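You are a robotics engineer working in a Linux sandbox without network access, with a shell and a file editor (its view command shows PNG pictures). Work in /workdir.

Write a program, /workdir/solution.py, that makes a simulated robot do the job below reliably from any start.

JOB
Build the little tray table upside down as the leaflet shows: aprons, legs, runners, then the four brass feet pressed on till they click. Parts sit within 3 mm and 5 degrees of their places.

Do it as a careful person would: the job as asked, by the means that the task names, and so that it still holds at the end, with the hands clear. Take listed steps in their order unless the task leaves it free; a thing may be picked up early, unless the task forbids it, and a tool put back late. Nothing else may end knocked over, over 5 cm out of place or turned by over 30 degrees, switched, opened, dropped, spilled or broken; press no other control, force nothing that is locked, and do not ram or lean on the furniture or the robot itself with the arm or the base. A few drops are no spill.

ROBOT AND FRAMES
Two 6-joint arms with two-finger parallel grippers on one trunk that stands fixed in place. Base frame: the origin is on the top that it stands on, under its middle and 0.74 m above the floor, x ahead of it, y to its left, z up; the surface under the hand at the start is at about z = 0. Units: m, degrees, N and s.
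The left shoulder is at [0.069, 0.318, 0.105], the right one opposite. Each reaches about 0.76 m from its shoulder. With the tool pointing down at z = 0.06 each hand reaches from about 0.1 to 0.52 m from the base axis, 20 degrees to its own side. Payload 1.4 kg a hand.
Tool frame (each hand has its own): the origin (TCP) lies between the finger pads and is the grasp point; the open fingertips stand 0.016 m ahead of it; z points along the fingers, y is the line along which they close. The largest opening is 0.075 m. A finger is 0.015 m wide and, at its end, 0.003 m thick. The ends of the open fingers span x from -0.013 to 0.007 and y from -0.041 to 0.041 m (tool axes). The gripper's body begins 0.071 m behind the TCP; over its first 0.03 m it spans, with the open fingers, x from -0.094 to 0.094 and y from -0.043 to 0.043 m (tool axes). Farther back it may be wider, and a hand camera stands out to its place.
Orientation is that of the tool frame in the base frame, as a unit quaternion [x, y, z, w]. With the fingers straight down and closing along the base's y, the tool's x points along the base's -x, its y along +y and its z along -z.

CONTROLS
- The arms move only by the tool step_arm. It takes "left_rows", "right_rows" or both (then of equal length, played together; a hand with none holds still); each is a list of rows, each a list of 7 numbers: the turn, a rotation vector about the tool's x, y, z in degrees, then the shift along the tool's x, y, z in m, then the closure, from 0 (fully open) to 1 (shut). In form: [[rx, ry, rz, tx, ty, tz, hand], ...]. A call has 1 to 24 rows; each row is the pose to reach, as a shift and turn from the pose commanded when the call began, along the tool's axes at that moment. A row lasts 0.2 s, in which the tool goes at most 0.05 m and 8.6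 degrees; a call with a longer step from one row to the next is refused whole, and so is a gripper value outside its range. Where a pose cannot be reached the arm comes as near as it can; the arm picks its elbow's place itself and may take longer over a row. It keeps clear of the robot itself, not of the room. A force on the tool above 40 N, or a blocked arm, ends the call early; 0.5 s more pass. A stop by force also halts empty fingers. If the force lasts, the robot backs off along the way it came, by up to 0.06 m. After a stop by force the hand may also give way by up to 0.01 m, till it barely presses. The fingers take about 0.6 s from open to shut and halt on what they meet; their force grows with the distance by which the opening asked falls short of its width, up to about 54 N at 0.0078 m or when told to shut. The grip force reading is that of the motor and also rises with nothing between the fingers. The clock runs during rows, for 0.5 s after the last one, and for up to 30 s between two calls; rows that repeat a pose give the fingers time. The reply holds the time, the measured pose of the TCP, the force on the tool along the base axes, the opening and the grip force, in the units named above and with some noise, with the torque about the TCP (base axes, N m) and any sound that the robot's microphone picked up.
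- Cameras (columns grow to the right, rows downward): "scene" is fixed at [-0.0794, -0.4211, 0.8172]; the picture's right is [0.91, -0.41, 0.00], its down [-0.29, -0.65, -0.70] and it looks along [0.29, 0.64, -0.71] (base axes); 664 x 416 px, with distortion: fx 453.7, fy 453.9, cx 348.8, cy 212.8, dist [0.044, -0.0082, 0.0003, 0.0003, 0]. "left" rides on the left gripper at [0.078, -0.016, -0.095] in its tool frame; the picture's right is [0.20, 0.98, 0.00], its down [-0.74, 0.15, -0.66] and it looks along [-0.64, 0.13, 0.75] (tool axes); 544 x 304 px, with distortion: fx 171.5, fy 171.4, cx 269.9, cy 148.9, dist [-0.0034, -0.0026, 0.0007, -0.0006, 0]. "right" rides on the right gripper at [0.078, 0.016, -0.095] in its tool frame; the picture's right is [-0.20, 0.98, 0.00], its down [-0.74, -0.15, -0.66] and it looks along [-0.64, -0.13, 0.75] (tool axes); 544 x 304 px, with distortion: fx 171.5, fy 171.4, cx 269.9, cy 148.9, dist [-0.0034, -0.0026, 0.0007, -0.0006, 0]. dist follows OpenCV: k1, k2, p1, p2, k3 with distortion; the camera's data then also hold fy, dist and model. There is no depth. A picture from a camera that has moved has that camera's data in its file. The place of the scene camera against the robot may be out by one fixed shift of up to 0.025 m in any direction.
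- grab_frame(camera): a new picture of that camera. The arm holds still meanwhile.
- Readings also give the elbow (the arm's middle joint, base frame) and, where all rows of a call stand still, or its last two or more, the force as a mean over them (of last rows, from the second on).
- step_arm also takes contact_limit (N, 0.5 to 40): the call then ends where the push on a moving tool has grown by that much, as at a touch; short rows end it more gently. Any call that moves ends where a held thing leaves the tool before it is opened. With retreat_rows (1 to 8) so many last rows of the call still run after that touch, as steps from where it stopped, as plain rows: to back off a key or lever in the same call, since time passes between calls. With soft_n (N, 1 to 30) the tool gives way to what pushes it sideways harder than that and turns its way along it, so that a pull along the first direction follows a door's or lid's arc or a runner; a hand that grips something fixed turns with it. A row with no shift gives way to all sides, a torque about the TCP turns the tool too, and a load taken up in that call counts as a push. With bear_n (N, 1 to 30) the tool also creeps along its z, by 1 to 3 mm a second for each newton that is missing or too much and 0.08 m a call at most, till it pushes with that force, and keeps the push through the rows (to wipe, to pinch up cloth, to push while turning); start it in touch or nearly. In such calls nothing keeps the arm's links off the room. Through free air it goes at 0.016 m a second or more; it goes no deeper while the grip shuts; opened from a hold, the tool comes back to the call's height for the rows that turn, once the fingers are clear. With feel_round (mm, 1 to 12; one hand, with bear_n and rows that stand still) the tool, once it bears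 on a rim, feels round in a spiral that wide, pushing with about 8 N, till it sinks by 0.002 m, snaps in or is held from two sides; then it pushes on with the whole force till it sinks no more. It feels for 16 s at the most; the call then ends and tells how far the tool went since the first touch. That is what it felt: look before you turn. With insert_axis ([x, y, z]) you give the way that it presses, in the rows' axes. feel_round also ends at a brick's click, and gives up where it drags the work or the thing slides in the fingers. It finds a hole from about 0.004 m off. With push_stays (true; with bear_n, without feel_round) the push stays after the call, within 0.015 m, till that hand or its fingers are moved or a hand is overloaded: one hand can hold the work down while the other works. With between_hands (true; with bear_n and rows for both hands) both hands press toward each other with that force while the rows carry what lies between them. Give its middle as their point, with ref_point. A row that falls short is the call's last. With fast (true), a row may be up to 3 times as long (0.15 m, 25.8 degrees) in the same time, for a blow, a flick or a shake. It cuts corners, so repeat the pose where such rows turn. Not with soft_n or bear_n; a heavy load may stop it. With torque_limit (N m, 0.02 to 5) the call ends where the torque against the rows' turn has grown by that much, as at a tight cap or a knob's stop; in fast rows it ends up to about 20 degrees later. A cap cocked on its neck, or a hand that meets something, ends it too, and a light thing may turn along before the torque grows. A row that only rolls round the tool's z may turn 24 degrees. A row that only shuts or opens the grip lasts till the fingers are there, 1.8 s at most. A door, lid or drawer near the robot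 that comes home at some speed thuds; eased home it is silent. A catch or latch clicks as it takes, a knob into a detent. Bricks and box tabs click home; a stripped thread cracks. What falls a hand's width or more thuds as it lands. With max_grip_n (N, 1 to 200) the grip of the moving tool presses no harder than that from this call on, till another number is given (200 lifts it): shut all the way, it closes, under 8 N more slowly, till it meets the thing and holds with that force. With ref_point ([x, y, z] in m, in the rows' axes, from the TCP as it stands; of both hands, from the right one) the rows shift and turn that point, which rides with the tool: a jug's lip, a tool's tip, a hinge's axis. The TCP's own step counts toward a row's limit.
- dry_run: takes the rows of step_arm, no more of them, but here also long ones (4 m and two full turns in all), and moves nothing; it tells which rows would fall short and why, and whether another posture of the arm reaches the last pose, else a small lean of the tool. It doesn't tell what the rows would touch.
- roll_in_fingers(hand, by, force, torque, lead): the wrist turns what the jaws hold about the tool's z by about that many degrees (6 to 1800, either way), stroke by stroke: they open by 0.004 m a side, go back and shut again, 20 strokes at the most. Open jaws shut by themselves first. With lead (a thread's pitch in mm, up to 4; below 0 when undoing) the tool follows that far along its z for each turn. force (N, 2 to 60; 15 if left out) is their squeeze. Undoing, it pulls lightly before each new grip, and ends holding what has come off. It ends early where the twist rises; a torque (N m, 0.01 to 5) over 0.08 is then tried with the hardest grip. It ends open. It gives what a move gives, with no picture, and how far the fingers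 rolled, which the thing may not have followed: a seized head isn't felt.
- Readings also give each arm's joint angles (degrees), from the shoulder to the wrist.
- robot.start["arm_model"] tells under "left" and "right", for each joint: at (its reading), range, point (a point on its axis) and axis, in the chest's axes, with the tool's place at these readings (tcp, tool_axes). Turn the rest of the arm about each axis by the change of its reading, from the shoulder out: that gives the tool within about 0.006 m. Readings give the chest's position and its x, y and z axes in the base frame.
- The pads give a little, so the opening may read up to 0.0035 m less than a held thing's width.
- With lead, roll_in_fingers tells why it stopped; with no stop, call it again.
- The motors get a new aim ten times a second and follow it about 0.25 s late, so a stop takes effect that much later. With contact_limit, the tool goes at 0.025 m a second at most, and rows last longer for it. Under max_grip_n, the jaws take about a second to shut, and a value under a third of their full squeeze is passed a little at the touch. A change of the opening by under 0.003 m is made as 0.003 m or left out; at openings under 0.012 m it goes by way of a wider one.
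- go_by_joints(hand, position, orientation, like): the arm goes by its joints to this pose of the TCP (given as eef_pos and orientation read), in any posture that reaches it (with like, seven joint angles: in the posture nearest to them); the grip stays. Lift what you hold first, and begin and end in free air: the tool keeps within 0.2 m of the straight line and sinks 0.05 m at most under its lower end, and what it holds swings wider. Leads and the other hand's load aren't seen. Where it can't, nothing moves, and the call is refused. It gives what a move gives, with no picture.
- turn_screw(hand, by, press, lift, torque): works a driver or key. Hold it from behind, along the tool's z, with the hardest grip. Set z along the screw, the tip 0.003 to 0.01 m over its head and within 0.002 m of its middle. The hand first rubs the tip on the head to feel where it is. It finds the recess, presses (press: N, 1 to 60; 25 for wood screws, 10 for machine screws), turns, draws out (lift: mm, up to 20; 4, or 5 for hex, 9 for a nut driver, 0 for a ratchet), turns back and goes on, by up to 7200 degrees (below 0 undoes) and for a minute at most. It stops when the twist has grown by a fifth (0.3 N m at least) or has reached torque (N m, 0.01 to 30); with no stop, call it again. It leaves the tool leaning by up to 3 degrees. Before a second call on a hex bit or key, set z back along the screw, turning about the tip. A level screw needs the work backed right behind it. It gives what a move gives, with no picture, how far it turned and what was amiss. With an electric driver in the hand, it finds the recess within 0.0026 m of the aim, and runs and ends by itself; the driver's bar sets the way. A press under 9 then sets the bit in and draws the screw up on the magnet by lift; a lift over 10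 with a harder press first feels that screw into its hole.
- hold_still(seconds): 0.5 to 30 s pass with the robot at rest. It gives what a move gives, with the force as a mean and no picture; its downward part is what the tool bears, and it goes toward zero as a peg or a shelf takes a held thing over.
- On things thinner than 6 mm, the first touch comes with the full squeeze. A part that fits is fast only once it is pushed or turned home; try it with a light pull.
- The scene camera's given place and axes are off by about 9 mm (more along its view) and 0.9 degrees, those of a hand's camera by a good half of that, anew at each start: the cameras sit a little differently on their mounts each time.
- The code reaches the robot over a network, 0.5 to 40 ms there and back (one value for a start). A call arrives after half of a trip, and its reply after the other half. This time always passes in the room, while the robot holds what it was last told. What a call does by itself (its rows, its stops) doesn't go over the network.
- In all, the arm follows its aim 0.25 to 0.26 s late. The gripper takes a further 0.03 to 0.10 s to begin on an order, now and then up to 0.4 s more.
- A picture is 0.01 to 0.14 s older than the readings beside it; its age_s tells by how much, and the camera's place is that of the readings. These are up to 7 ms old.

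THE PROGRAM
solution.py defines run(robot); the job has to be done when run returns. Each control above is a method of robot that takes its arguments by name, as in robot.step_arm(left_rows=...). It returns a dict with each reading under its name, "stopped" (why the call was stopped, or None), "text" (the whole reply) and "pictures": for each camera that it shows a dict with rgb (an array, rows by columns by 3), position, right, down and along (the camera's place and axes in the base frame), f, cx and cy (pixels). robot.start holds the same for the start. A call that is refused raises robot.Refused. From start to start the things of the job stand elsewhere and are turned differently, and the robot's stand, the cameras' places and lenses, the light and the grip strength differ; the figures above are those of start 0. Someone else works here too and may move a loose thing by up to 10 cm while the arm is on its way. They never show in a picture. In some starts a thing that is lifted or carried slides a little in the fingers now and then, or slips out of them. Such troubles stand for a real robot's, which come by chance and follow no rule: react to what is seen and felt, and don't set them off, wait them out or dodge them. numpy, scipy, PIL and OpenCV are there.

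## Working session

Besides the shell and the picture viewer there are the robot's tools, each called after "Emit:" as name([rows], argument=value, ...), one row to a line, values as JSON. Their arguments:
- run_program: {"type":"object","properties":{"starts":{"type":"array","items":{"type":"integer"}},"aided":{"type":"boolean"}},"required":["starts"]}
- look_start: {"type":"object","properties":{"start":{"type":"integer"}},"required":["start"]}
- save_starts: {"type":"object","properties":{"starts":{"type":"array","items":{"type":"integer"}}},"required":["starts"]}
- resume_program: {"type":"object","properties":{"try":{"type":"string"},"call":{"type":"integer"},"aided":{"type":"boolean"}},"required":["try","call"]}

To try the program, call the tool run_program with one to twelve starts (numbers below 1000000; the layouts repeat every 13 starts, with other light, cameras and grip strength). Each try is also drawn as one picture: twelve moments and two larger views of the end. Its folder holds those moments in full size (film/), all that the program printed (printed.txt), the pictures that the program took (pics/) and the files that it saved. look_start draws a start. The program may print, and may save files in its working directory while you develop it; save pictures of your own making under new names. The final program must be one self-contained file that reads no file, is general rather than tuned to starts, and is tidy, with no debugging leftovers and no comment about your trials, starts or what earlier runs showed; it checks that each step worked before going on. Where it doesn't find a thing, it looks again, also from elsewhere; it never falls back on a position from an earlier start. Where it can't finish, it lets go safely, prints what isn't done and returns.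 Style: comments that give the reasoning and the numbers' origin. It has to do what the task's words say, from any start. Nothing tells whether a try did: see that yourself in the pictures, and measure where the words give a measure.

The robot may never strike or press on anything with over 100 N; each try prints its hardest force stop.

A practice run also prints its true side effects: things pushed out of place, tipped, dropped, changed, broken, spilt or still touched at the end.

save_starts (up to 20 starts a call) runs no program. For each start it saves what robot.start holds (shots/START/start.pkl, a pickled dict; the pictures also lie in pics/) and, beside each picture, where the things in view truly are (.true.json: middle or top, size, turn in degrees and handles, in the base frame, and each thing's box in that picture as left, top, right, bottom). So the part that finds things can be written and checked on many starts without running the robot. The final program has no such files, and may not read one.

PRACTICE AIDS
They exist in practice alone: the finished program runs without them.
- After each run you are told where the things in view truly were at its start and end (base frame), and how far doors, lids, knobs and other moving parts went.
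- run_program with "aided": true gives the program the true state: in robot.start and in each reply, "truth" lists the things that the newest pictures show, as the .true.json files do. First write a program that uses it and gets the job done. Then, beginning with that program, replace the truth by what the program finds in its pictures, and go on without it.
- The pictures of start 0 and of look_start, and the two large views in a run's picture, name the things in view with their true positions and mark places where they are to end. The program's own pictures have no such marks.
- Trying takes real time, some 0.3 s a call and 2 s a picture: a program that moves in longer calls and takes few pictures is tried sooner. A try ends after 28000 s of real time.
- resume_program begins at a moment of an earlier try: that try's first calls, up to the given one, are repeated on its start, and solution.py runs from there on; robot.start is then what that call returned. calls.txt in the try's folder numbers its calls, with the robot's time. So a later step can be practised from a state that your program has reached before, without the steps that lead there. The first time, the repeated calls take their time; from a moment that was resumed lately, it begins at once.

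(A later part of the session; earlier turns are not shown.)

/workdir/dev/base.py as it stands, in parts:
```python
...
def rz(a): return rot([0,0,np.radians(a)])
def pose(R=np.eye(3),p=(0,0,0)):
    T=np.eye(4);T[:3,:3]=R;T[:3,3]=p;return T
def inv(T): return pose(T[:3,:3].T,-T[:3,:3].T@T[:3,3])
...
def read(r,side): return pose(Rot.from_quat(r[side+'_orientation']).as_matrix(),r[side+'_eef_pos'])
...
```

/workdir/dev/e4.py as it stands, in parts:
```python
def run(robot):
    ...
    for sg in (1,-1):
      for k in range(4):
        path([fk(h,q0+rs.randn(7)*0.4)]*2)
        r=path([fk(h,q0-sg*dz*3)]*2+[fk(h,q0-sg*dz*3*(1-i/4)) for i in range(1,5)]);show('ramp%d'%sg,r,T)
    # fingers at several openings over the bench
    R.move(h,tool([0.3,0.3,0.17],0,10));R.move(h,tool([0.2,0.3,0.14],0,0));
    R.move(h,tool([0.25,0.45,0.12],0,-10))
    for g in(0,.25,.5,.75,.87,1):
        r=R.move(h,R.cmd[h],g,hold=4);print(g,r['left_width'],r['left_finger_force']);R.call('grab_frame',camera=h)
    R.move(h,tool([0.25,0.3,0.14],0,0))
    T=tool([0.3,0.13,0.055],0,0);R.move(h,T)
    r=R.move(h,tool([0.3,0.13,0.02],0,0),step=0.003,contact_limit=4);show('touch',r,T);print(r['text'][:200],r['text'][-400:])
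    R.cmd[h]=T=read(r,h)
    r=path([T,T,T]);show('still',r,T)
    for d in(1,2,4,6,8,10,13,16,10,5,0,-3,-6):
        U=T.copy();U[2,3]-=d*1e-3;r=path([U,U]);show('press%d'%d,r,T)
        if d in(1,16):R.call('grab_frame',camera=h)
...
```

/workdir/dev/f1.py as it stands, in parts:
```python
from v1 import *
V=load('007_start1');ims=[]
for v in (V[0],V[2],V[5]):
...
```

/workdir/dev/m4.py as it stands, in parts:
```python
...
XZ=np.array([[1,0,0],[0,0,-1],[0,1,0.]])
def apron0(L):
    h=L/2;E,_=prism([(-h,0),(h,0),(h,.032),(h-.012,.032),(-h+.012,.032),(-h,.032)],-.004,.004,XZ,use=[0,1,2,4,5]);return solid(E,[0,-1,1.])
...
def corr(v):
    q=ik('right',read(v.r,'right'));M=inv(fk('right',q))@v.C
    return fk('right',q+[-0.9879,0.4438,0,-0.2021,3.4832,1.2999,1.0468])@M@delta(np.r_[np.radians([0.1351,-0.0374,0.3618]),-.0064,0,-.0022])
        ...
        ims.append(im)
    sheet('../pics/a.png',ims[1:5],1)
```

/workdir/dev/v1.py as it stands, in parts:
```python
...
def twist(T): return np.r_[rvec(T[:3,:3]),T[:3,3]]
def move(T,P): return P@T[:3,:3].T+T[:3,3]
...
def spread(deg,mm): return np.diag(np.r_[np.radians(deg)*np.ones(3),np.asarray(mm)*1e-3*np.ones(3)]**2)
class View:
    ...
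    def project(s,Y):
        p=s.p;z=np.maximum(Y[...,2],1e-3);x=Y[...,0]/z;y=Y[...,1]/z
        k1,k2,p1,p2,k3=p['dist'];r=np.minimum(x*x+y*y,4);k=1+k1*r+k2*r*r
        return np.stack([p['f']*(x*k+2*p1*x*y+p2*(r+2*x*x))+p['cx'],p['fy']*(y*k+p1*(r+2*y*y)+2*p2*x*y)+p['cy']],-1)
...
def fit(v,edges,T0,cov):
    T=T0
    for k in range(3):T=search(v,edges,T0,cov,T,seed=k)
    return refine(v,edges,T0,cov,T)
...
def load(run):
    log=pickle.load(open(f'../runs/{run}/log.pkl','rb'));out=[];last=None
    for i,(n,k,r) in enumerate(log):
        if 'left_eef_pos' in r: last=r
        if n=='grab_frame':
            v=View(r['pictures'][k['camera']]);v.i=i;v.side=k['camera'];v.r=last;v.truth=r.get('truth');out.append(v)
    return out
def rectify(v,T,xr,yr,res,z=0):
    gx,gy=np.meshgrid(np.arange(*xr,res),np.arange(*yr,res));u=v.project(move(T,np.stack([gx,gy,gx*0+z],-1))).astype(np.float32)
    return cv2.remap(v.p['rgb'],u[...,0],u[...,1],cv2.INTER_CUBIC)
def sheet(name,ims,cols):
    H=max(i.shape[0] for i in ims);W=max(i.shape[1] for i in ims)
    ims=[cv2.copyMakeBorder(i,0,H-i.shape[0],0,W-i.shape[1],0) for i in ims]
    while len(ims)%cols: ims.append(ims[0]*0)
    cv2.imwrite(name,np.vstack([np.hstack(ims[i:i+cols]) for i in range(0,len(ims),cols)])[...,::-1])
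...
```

View /workdir/pics/a.png

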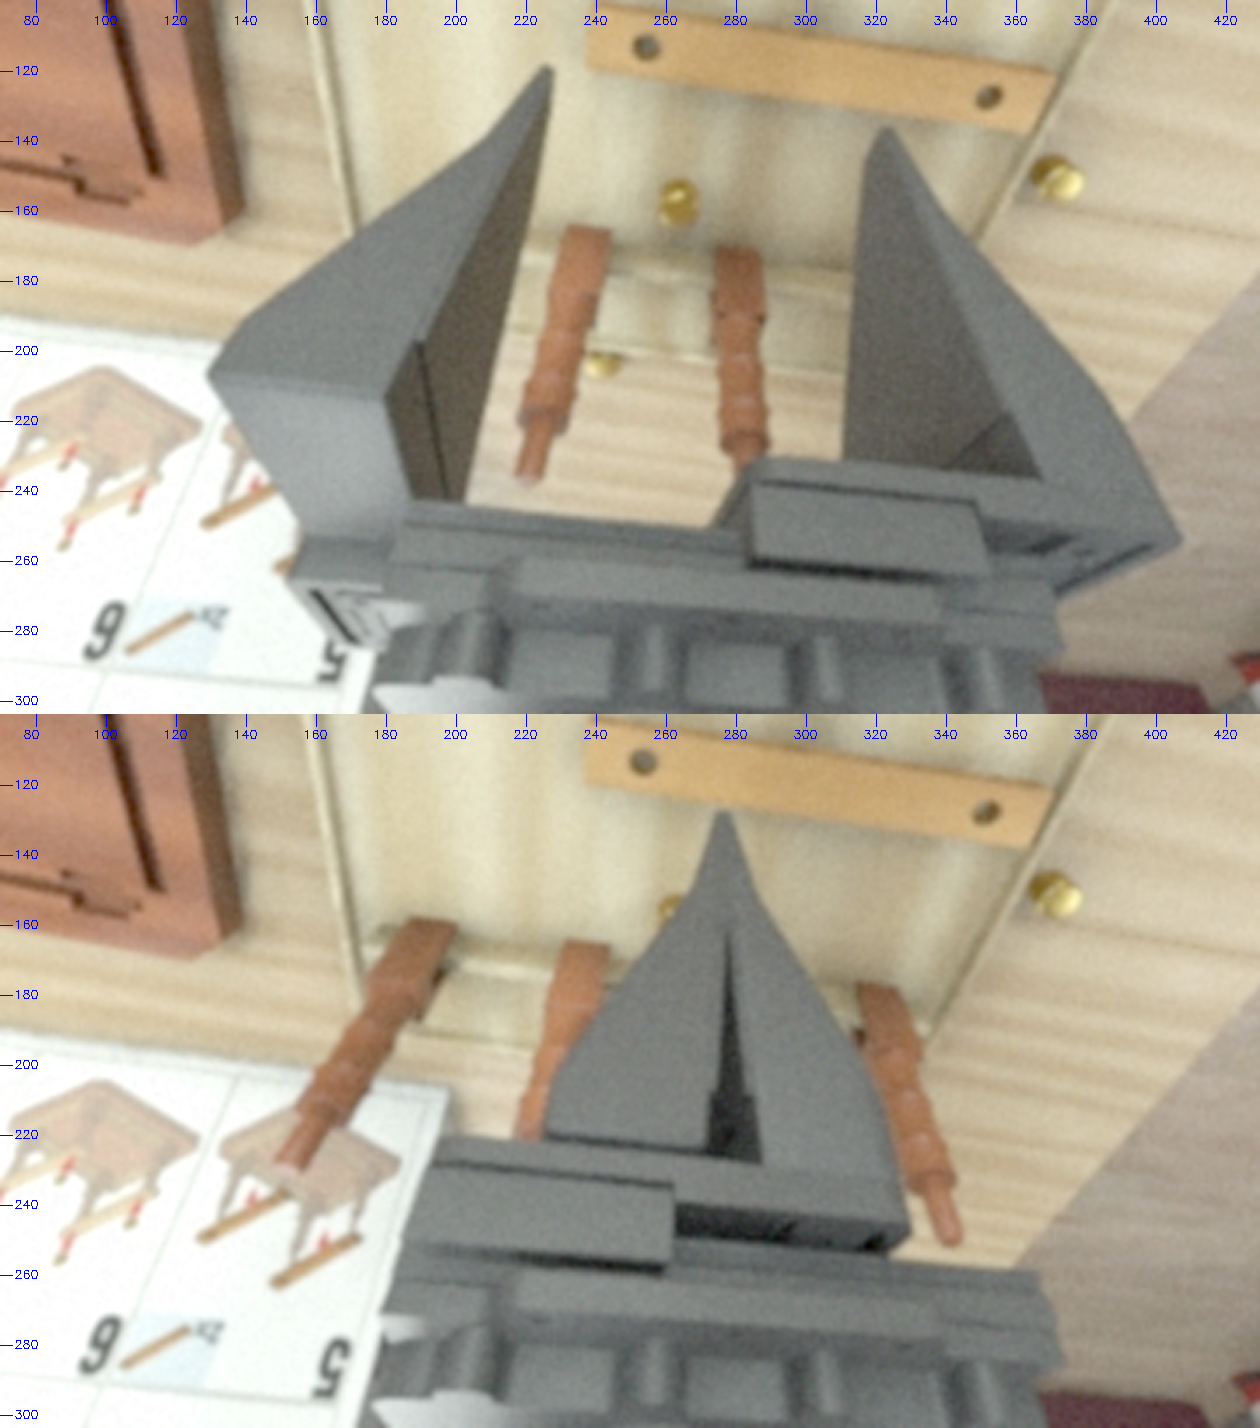

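View /workdir/pics/b.png

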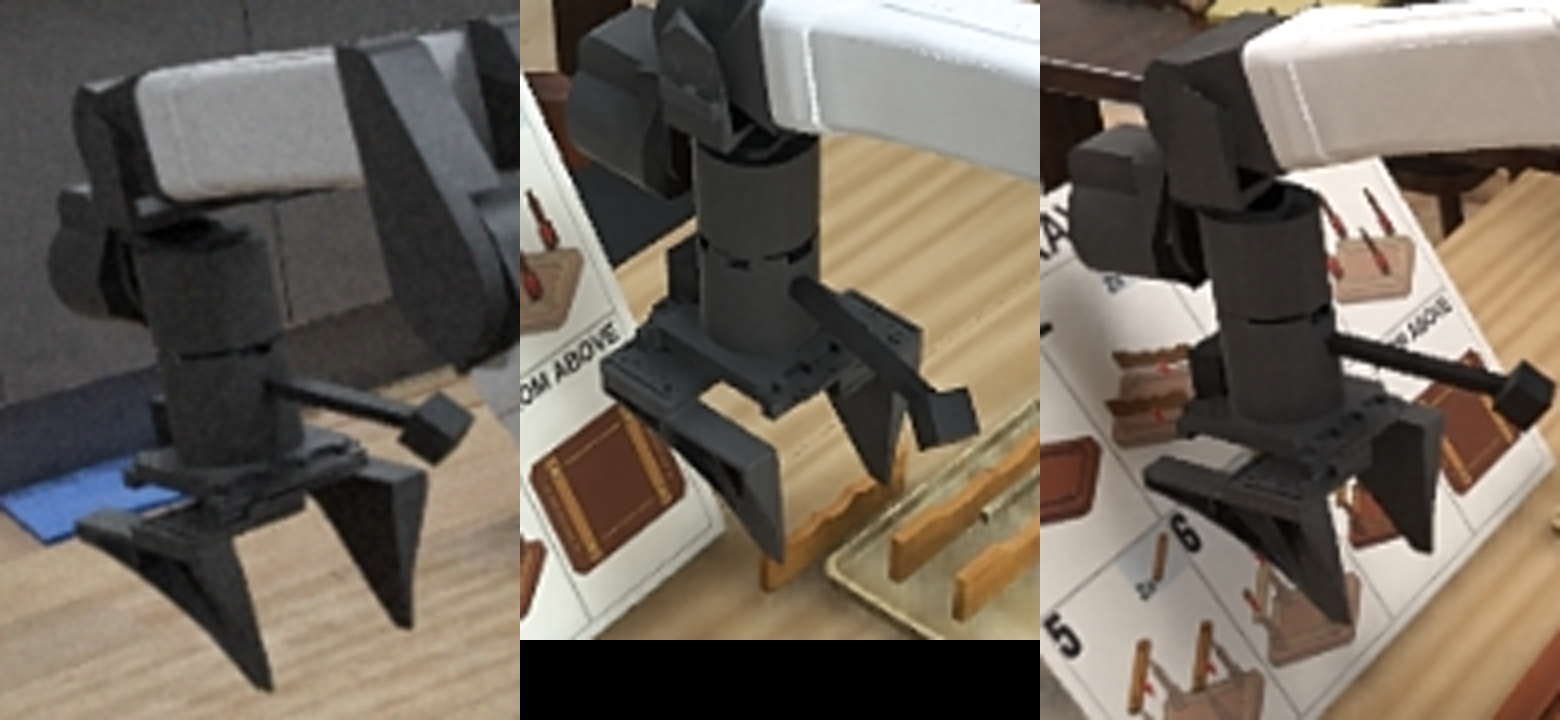

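```bash
cd /workdir/dev && export OMP_NUM_THREADS=1 && cat > f2.py <<'E'
from v1 import *
V=load('007_start1');W=[v.r['left_width'] for v in V[:6]];print(W)
Ms=[inv(read(v.r,'left'))@v.C for v in V[:6]];M=Ms[0].copy();M[:3,:3]=Rot.from_matrix([m[:3,:3] for m in Ms]).mean().as_matrix();print(M)
def tri(s,a,b):
    x=least_squares(lambda p:np.r_[V[0].project(move(inv(M),p+[0,s*.0375,0]))-a,V[0].project(move(inv(M),p))-b],[0,0,-.02],x_scale=.01);return (x.x*1000).round(1),np.abs(x.fun).max().round(1)
for n,s,a,b in(('tip',-1,(226,118),(275.5,127)),('kink',-1,(209,141),(267,151)),('oc',-1,(129,207),(225,221)),('k2',-1,(138,192),(230,205)),('ic',-1,(180,212),(271,224)),('pad',-1,(190,198),(274,211)),('tipR',1,(323,136),(277.5,127)),('kink',1,(337,161),(285,152)),('k2',1,(382,210),(320,199)),('oc',1,(408,253),(330,245)),('rack',1,(283,232),(195,220)),('ic',1,(367,237),(288,228))):print(n,tri(s,a,b))
ims=[]
for v in (V[1],V[2],V[3],V[4]):
    im=(255*(v.p['rgb'][100:,130:400]/255.)**0.6).astype(np.uint8);im=cv2.resize(im,None,fx=2.5,fy=2.5,interpolation=cv2.INTER_CUBIC)
    for x in range(140,400,20):cv2.line(im,(int((x-130+.5)*2.5),0),(int((x-130+.5)*2.5),12),(0,0,255));cv2.putText(im,str(x),(int((x-130)*2.5)-12,24),0,.4,(0,0,255))
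    for y in range(120,304,20):cv2.line(im,(0,int((y-100+.5)*2.5)),(12,int((y-100+.5)*2.5)),(0,0,255));cv2.putText(im,str(y),(14,int((y-100)*2.5)+4),0,.4,(0,0,255))
    ims.append(im)
sheet('../pics/a.png',ims[1:3],2)
E
python3 f2.py
cat > m7.py <<'E'
from m4 import *
ims=[]
A={'s1':(.116,pose(rz(-89),[.475,-.461,0])),'l1':(.2,pose(rz(-90),[.405,-.465,.005])),'l2':(.2,pose(rz(-90),[.36,-.465,.005])),'s2':(.116,pose(rz(-90),[.27,-.465,.005]))}
for i,n in((45,'l2'),(45,'l1'),(47,'s1'),(43,'l2'),(49,'s2')):
    v=byi[i];L,O=A[n];T0=inv(corr(v))@pose(p=[-.017,-.008,-.001])@O;f=fit(v,apron0(L),T0,spread(1,3));print(i,n,f['n'],int(f['good']),twist(inv(T0)@f['T'])*[57,57,57,1e3,1e3,1e3])
    eye=inv(f['T'])[:3,3];im=rectify(v,f['T']@pose(XZ),(-.11,.11),(-.005,.04),0.00016,-0.004*np.sign(eye[1]))[::-1].copy()
    for x in np.arange(-.1,.101,.01):cv2.line(im,(int((x+.11)/.00016),0),(int((x+.11)/.00016),60 if abs(x)>1e-6 else 300),(0,0,255))
    for z in(0,.02,.026,.032):cv2.line(im,(0,int((.04-z)/.00016)),(2000,int((.04-z)/.00016)),(0,0,255))
    ims.append(im)
sheet('../pics/b.png',ims[0:3],1)
E
python3 m7.py
```

```text
[0.075, 0.0559, 0.0381, 0.019, 0.01, 0.0]
[[ 0.2033 -0.7392 -0.6421  0.0769]
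 [ 0.9791  0.1538  0.133  -0.0159]
 [ 0.0004 -0.6557  0.755  -0.095 ]
 [ 0.      0.      0.      1.    ]]
tip (array([ 5.9,  3.3, 15.4]), np.float64(0.2))
kink (array([  2.9,  -2.4, -10. ]), np.float64(0.5))
oc (array([  4.8, -20.2, -59.7]), np.float64(2.3))
k2 (array([  7.4, -19.2, -54. ]), np.float64(1.4))
ic (array([  6.2,  -0.6, -60. ]), np.float64(1.5))
pad (array([  5.8,   0.9, -53.4]), np.float64(1.9))
tipR (array([ 5.6,  4.8, 15.4]), np.float64(0.5))
kink (array([  3.9,   9.5, -10.3]), np.float64(0.4))
k2 (array([  3.2,  26.6, -44.1]), np.float64(1.8))
oc (array([  6.7,  24.1, -67.8]), np.float64(0.9))
rack (array([  3.2, -32.1, -61.5]), np.float64(1.9))
ic (array([  6.3,   6.6, -62.1]), np.float64(0.8))
45 l2 64 32 [ 0.3516  0.0372 -0.9452  2.0085  0.6163  0.7979]
45 l1 102 69 [ 0.8461 -0.4059 -1.0583  2.3703  0.8788  0.7716]
47 s1 78 65 [ 0.5581 -0.2677 -1.2191  1.709   1.9195 -0.1313]
43 l2 102 57 [ 0.0373  0.1677 -0.6808 -0.1431 -2.4174  0.3635]
49 s2 55 29 [ 0.0031  0.0362 -0.8881 -0.2926 -0.4196  2.0283]
```

View /workdir/pics/a.png

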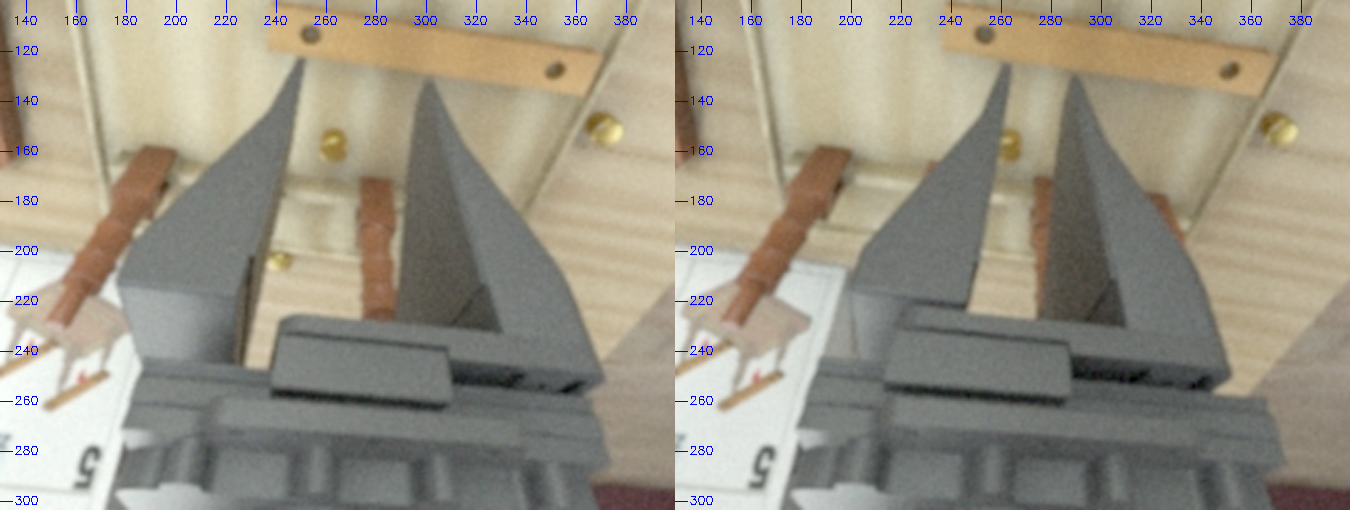

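View /workdir/pics/b.png

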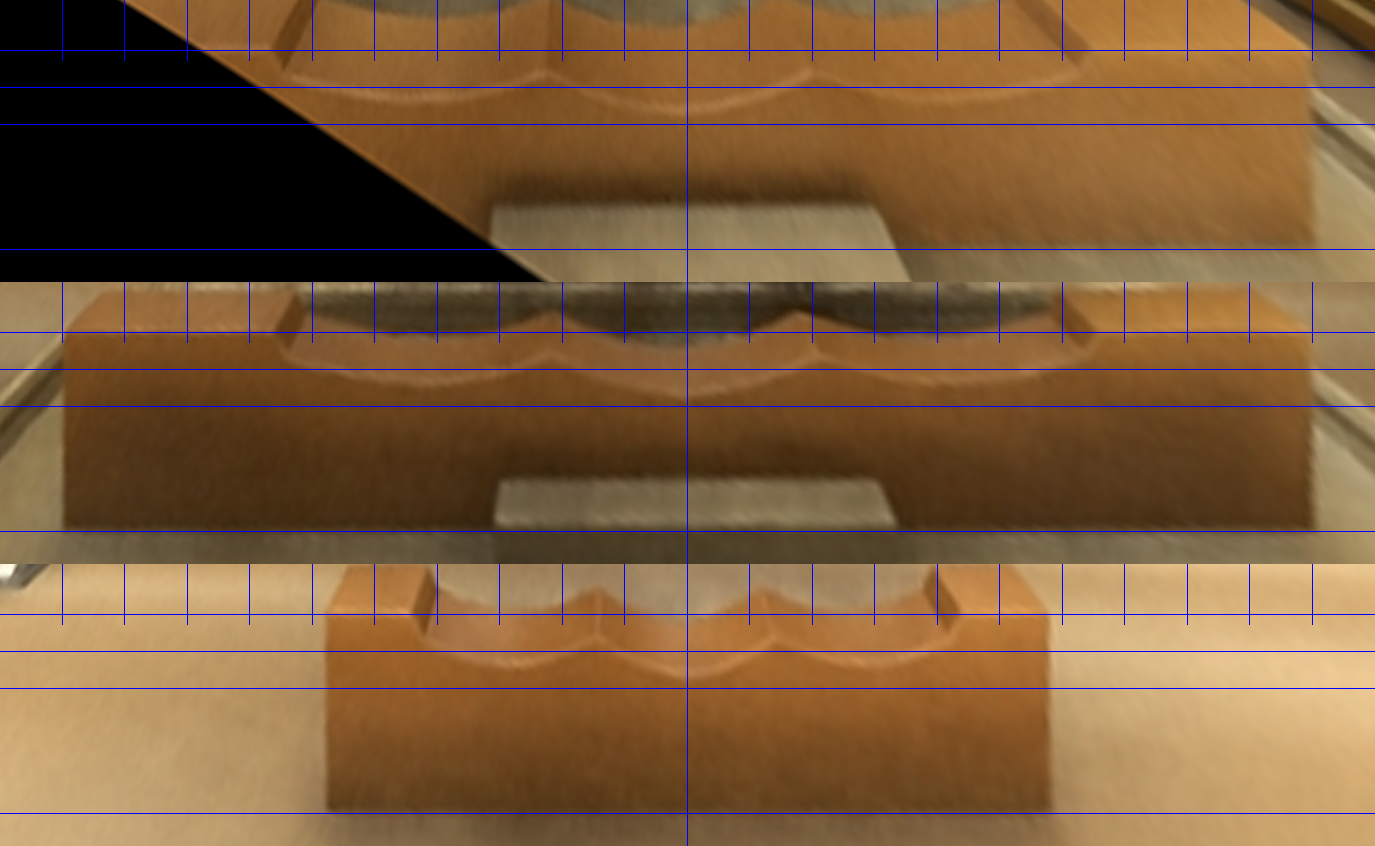

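```bash
cd /workdir; ls; ls dev runs; cat dev/base.py
```

```text
dev
pics
runs
shots
solution.py
start0
dev:
base.py
c1.py
c2.py
c3.py
c4.py
cal.pkl
crop.py
e1.py
e2.py
e3.py
e4.py
f1.py
f2.py
kin0.py
m1.py
m2.py
m3.py
m4.py
m5.py
m6.py
m7.py
mont.py
t.py
v1.py

runs:
002_start2
003_start0
004_start2
005_start1
005_start10
005_start4
006_start1
007_start1
import time, pickle
import numpy as np, cv2
from scipy.spatial.transform import Rotation as Rot
np.set_printoptions(precision=4,suppress=True,linewidth=160)
def rot(v): return Rot.from_rotvec(v).as_matrix()
def rx(a): return rot([np.radians(a),0,0])
def ry(a): return rot([0,np.radians(a),0])
def rz(a): return rot([0,0,np.radians(a)])
def pose(R=np.eye(3),p=(0,0,0)):
    T=np.eye(4);T[:3,:3]=R;T[:3,3]=p;return T
def inv(T): return pose(T[:3,:3].T,-T[:3,:3].T@T[:3,3])
def rvec(R): return Rot.from_matrix(R).as_rotvec()
DOWN=np.diag([-1.,1,-1])
def tool(p,yaw=0,tilt=0): 
    # yaw: heading of tool -x ; tilt>0: fingers point outward (toward tool -x)
    return pose(rz(yaw)@ry(-tilt)@DOWN,p)
SGN={'left':-1,'right':1}
def fk(side,q):
    s=SGN[side];q1,q2,_,q4,q5,q6,q7=q
    R=rz(s*q1);p=np.array([0.06,-s*0.3,0.105])+R@[0.02,0,0]
    R=R@ry(q2);p=p+R@[0,0,0.264]
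    R=R@ry(q4-90);p=p+R@[0.245,0,0.06]
    R=R@ry(q5-90);p=p+R@[0,0,-0.074]
    R=R@rx(-s*(q6-90))@rz(-s*q7)@DOWN
    return pose(R,p+R@[0.044,0,0.1663])
LO=np.array([-148,-88,-1e3,2,-88,2,-118.]);HI=np.array([173,118,1e3,175,88,178,118.])
def ik(side,T):
    s=SGN[side];R=T[:3,:3]
    w=T[:3,3]-R@[0.044,0,0.1663]-[0.06,-s*0.3,0.105]
    a=np.degrees(np.arctan2(w[1],w[0]))
    M=rz(-a)@R@DOWN
    pit,b,c=Rot.from_matrix(M).as_euler('YXZ',degrees=True)
    j=np.array([np.hypot(w[0],w[1])-0.02,0,w[2]])-ry(pit)@[0,0,-0.074]
    d=np.hypot(j[0],j[2]);L1=0.264;L2=np.hypot(.245,.06)
    if d>L1+L2-1e-4: return None
    bend=np.degrees(np.arccos(np.clip((d*d-L1*L1-L2*L2)/(2*L1*L2),-1,1)))
    q2=np.degrees(np.arctan2(j[0],j[2]))-np.degrees(np.arccos(np.clip((d*d+L1*L1-L2*L2)/(2*L1*d),-1,1)))
    q4=bend+np.degrees(np.arctan2(.06,.245))
    return np.array([s*a,q2,0,q4,pit+180-q2-q4,90-s*b,-s*c])
def margin(side,T):
    q=ik(side,T)
    return -99 if q is None else min((q-LO).min(),(HI-q).min())
def read(r,side): return pose(Rot.from_quat(r[side+'_orientation']).as_matrix(),r[side+'_eef_pos'])
class Rec:
    def __init__(s,robot): s.robot=robot;s.log=[('start',{},robot.start)];s.last=robot.start;s.cmd={h:read(robot.start,h) for h in SGN};s.grip={h:0. for h in SGN}
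    def call(s,name,**k):
        t=time.time();r=getattr(s.robot,name)(**k);s.dt=time.time()-t
        s.log.append((name,k,r))
        if 'left_eef_pos' in r: s.last=r
        return r
    def move(s,h,T,grip=None,step=0.03,hold=0,**k):
        D=inv(s.cmd[h])@T;v=np.degrees(rvec(D[:3,:3]))
        n=int(max(1,np.ceil(np.linalg.norm(D[:3,3])/step),np.ceil(np.linalg.norm(v)/6)))
        if n+hold>24:
            s.move(h,s.cmd[h]@pose(rot(np.radians(v/2)),D[:3,3]/2),grip,step,**k);return s.move(h,T,grip,step,hold,**k)
        if grip is not None:s.grip[h]=grip
        rows=[[*map(float,v*min(i+1,n)/n),*map(float,D[:3,3]*min(i+1,n)/n),s.grip[h]] for i in range(n+hold)]
        r=s.call('step_arm',**{h+'_rows':rows},**k);s.cmd[h]=T.copy();return r
    def save(s,n='log.pkl'): pickle.dump([(a,b,dict(c)) for a,b,c in s.log],open(n,'wb'))
def jac(side,q):
    T=fk(side,q);J=np.zeros((6,7))
    for k in range(7):
        U=fk(side,q+np.eye(7)[k]*1e-3);J[:,k]=np.r_[rvec(U[:3,:3]@T[:3,:3].T),(U-T)[:3,3]]/np.radians(1e-3)
    return J
```

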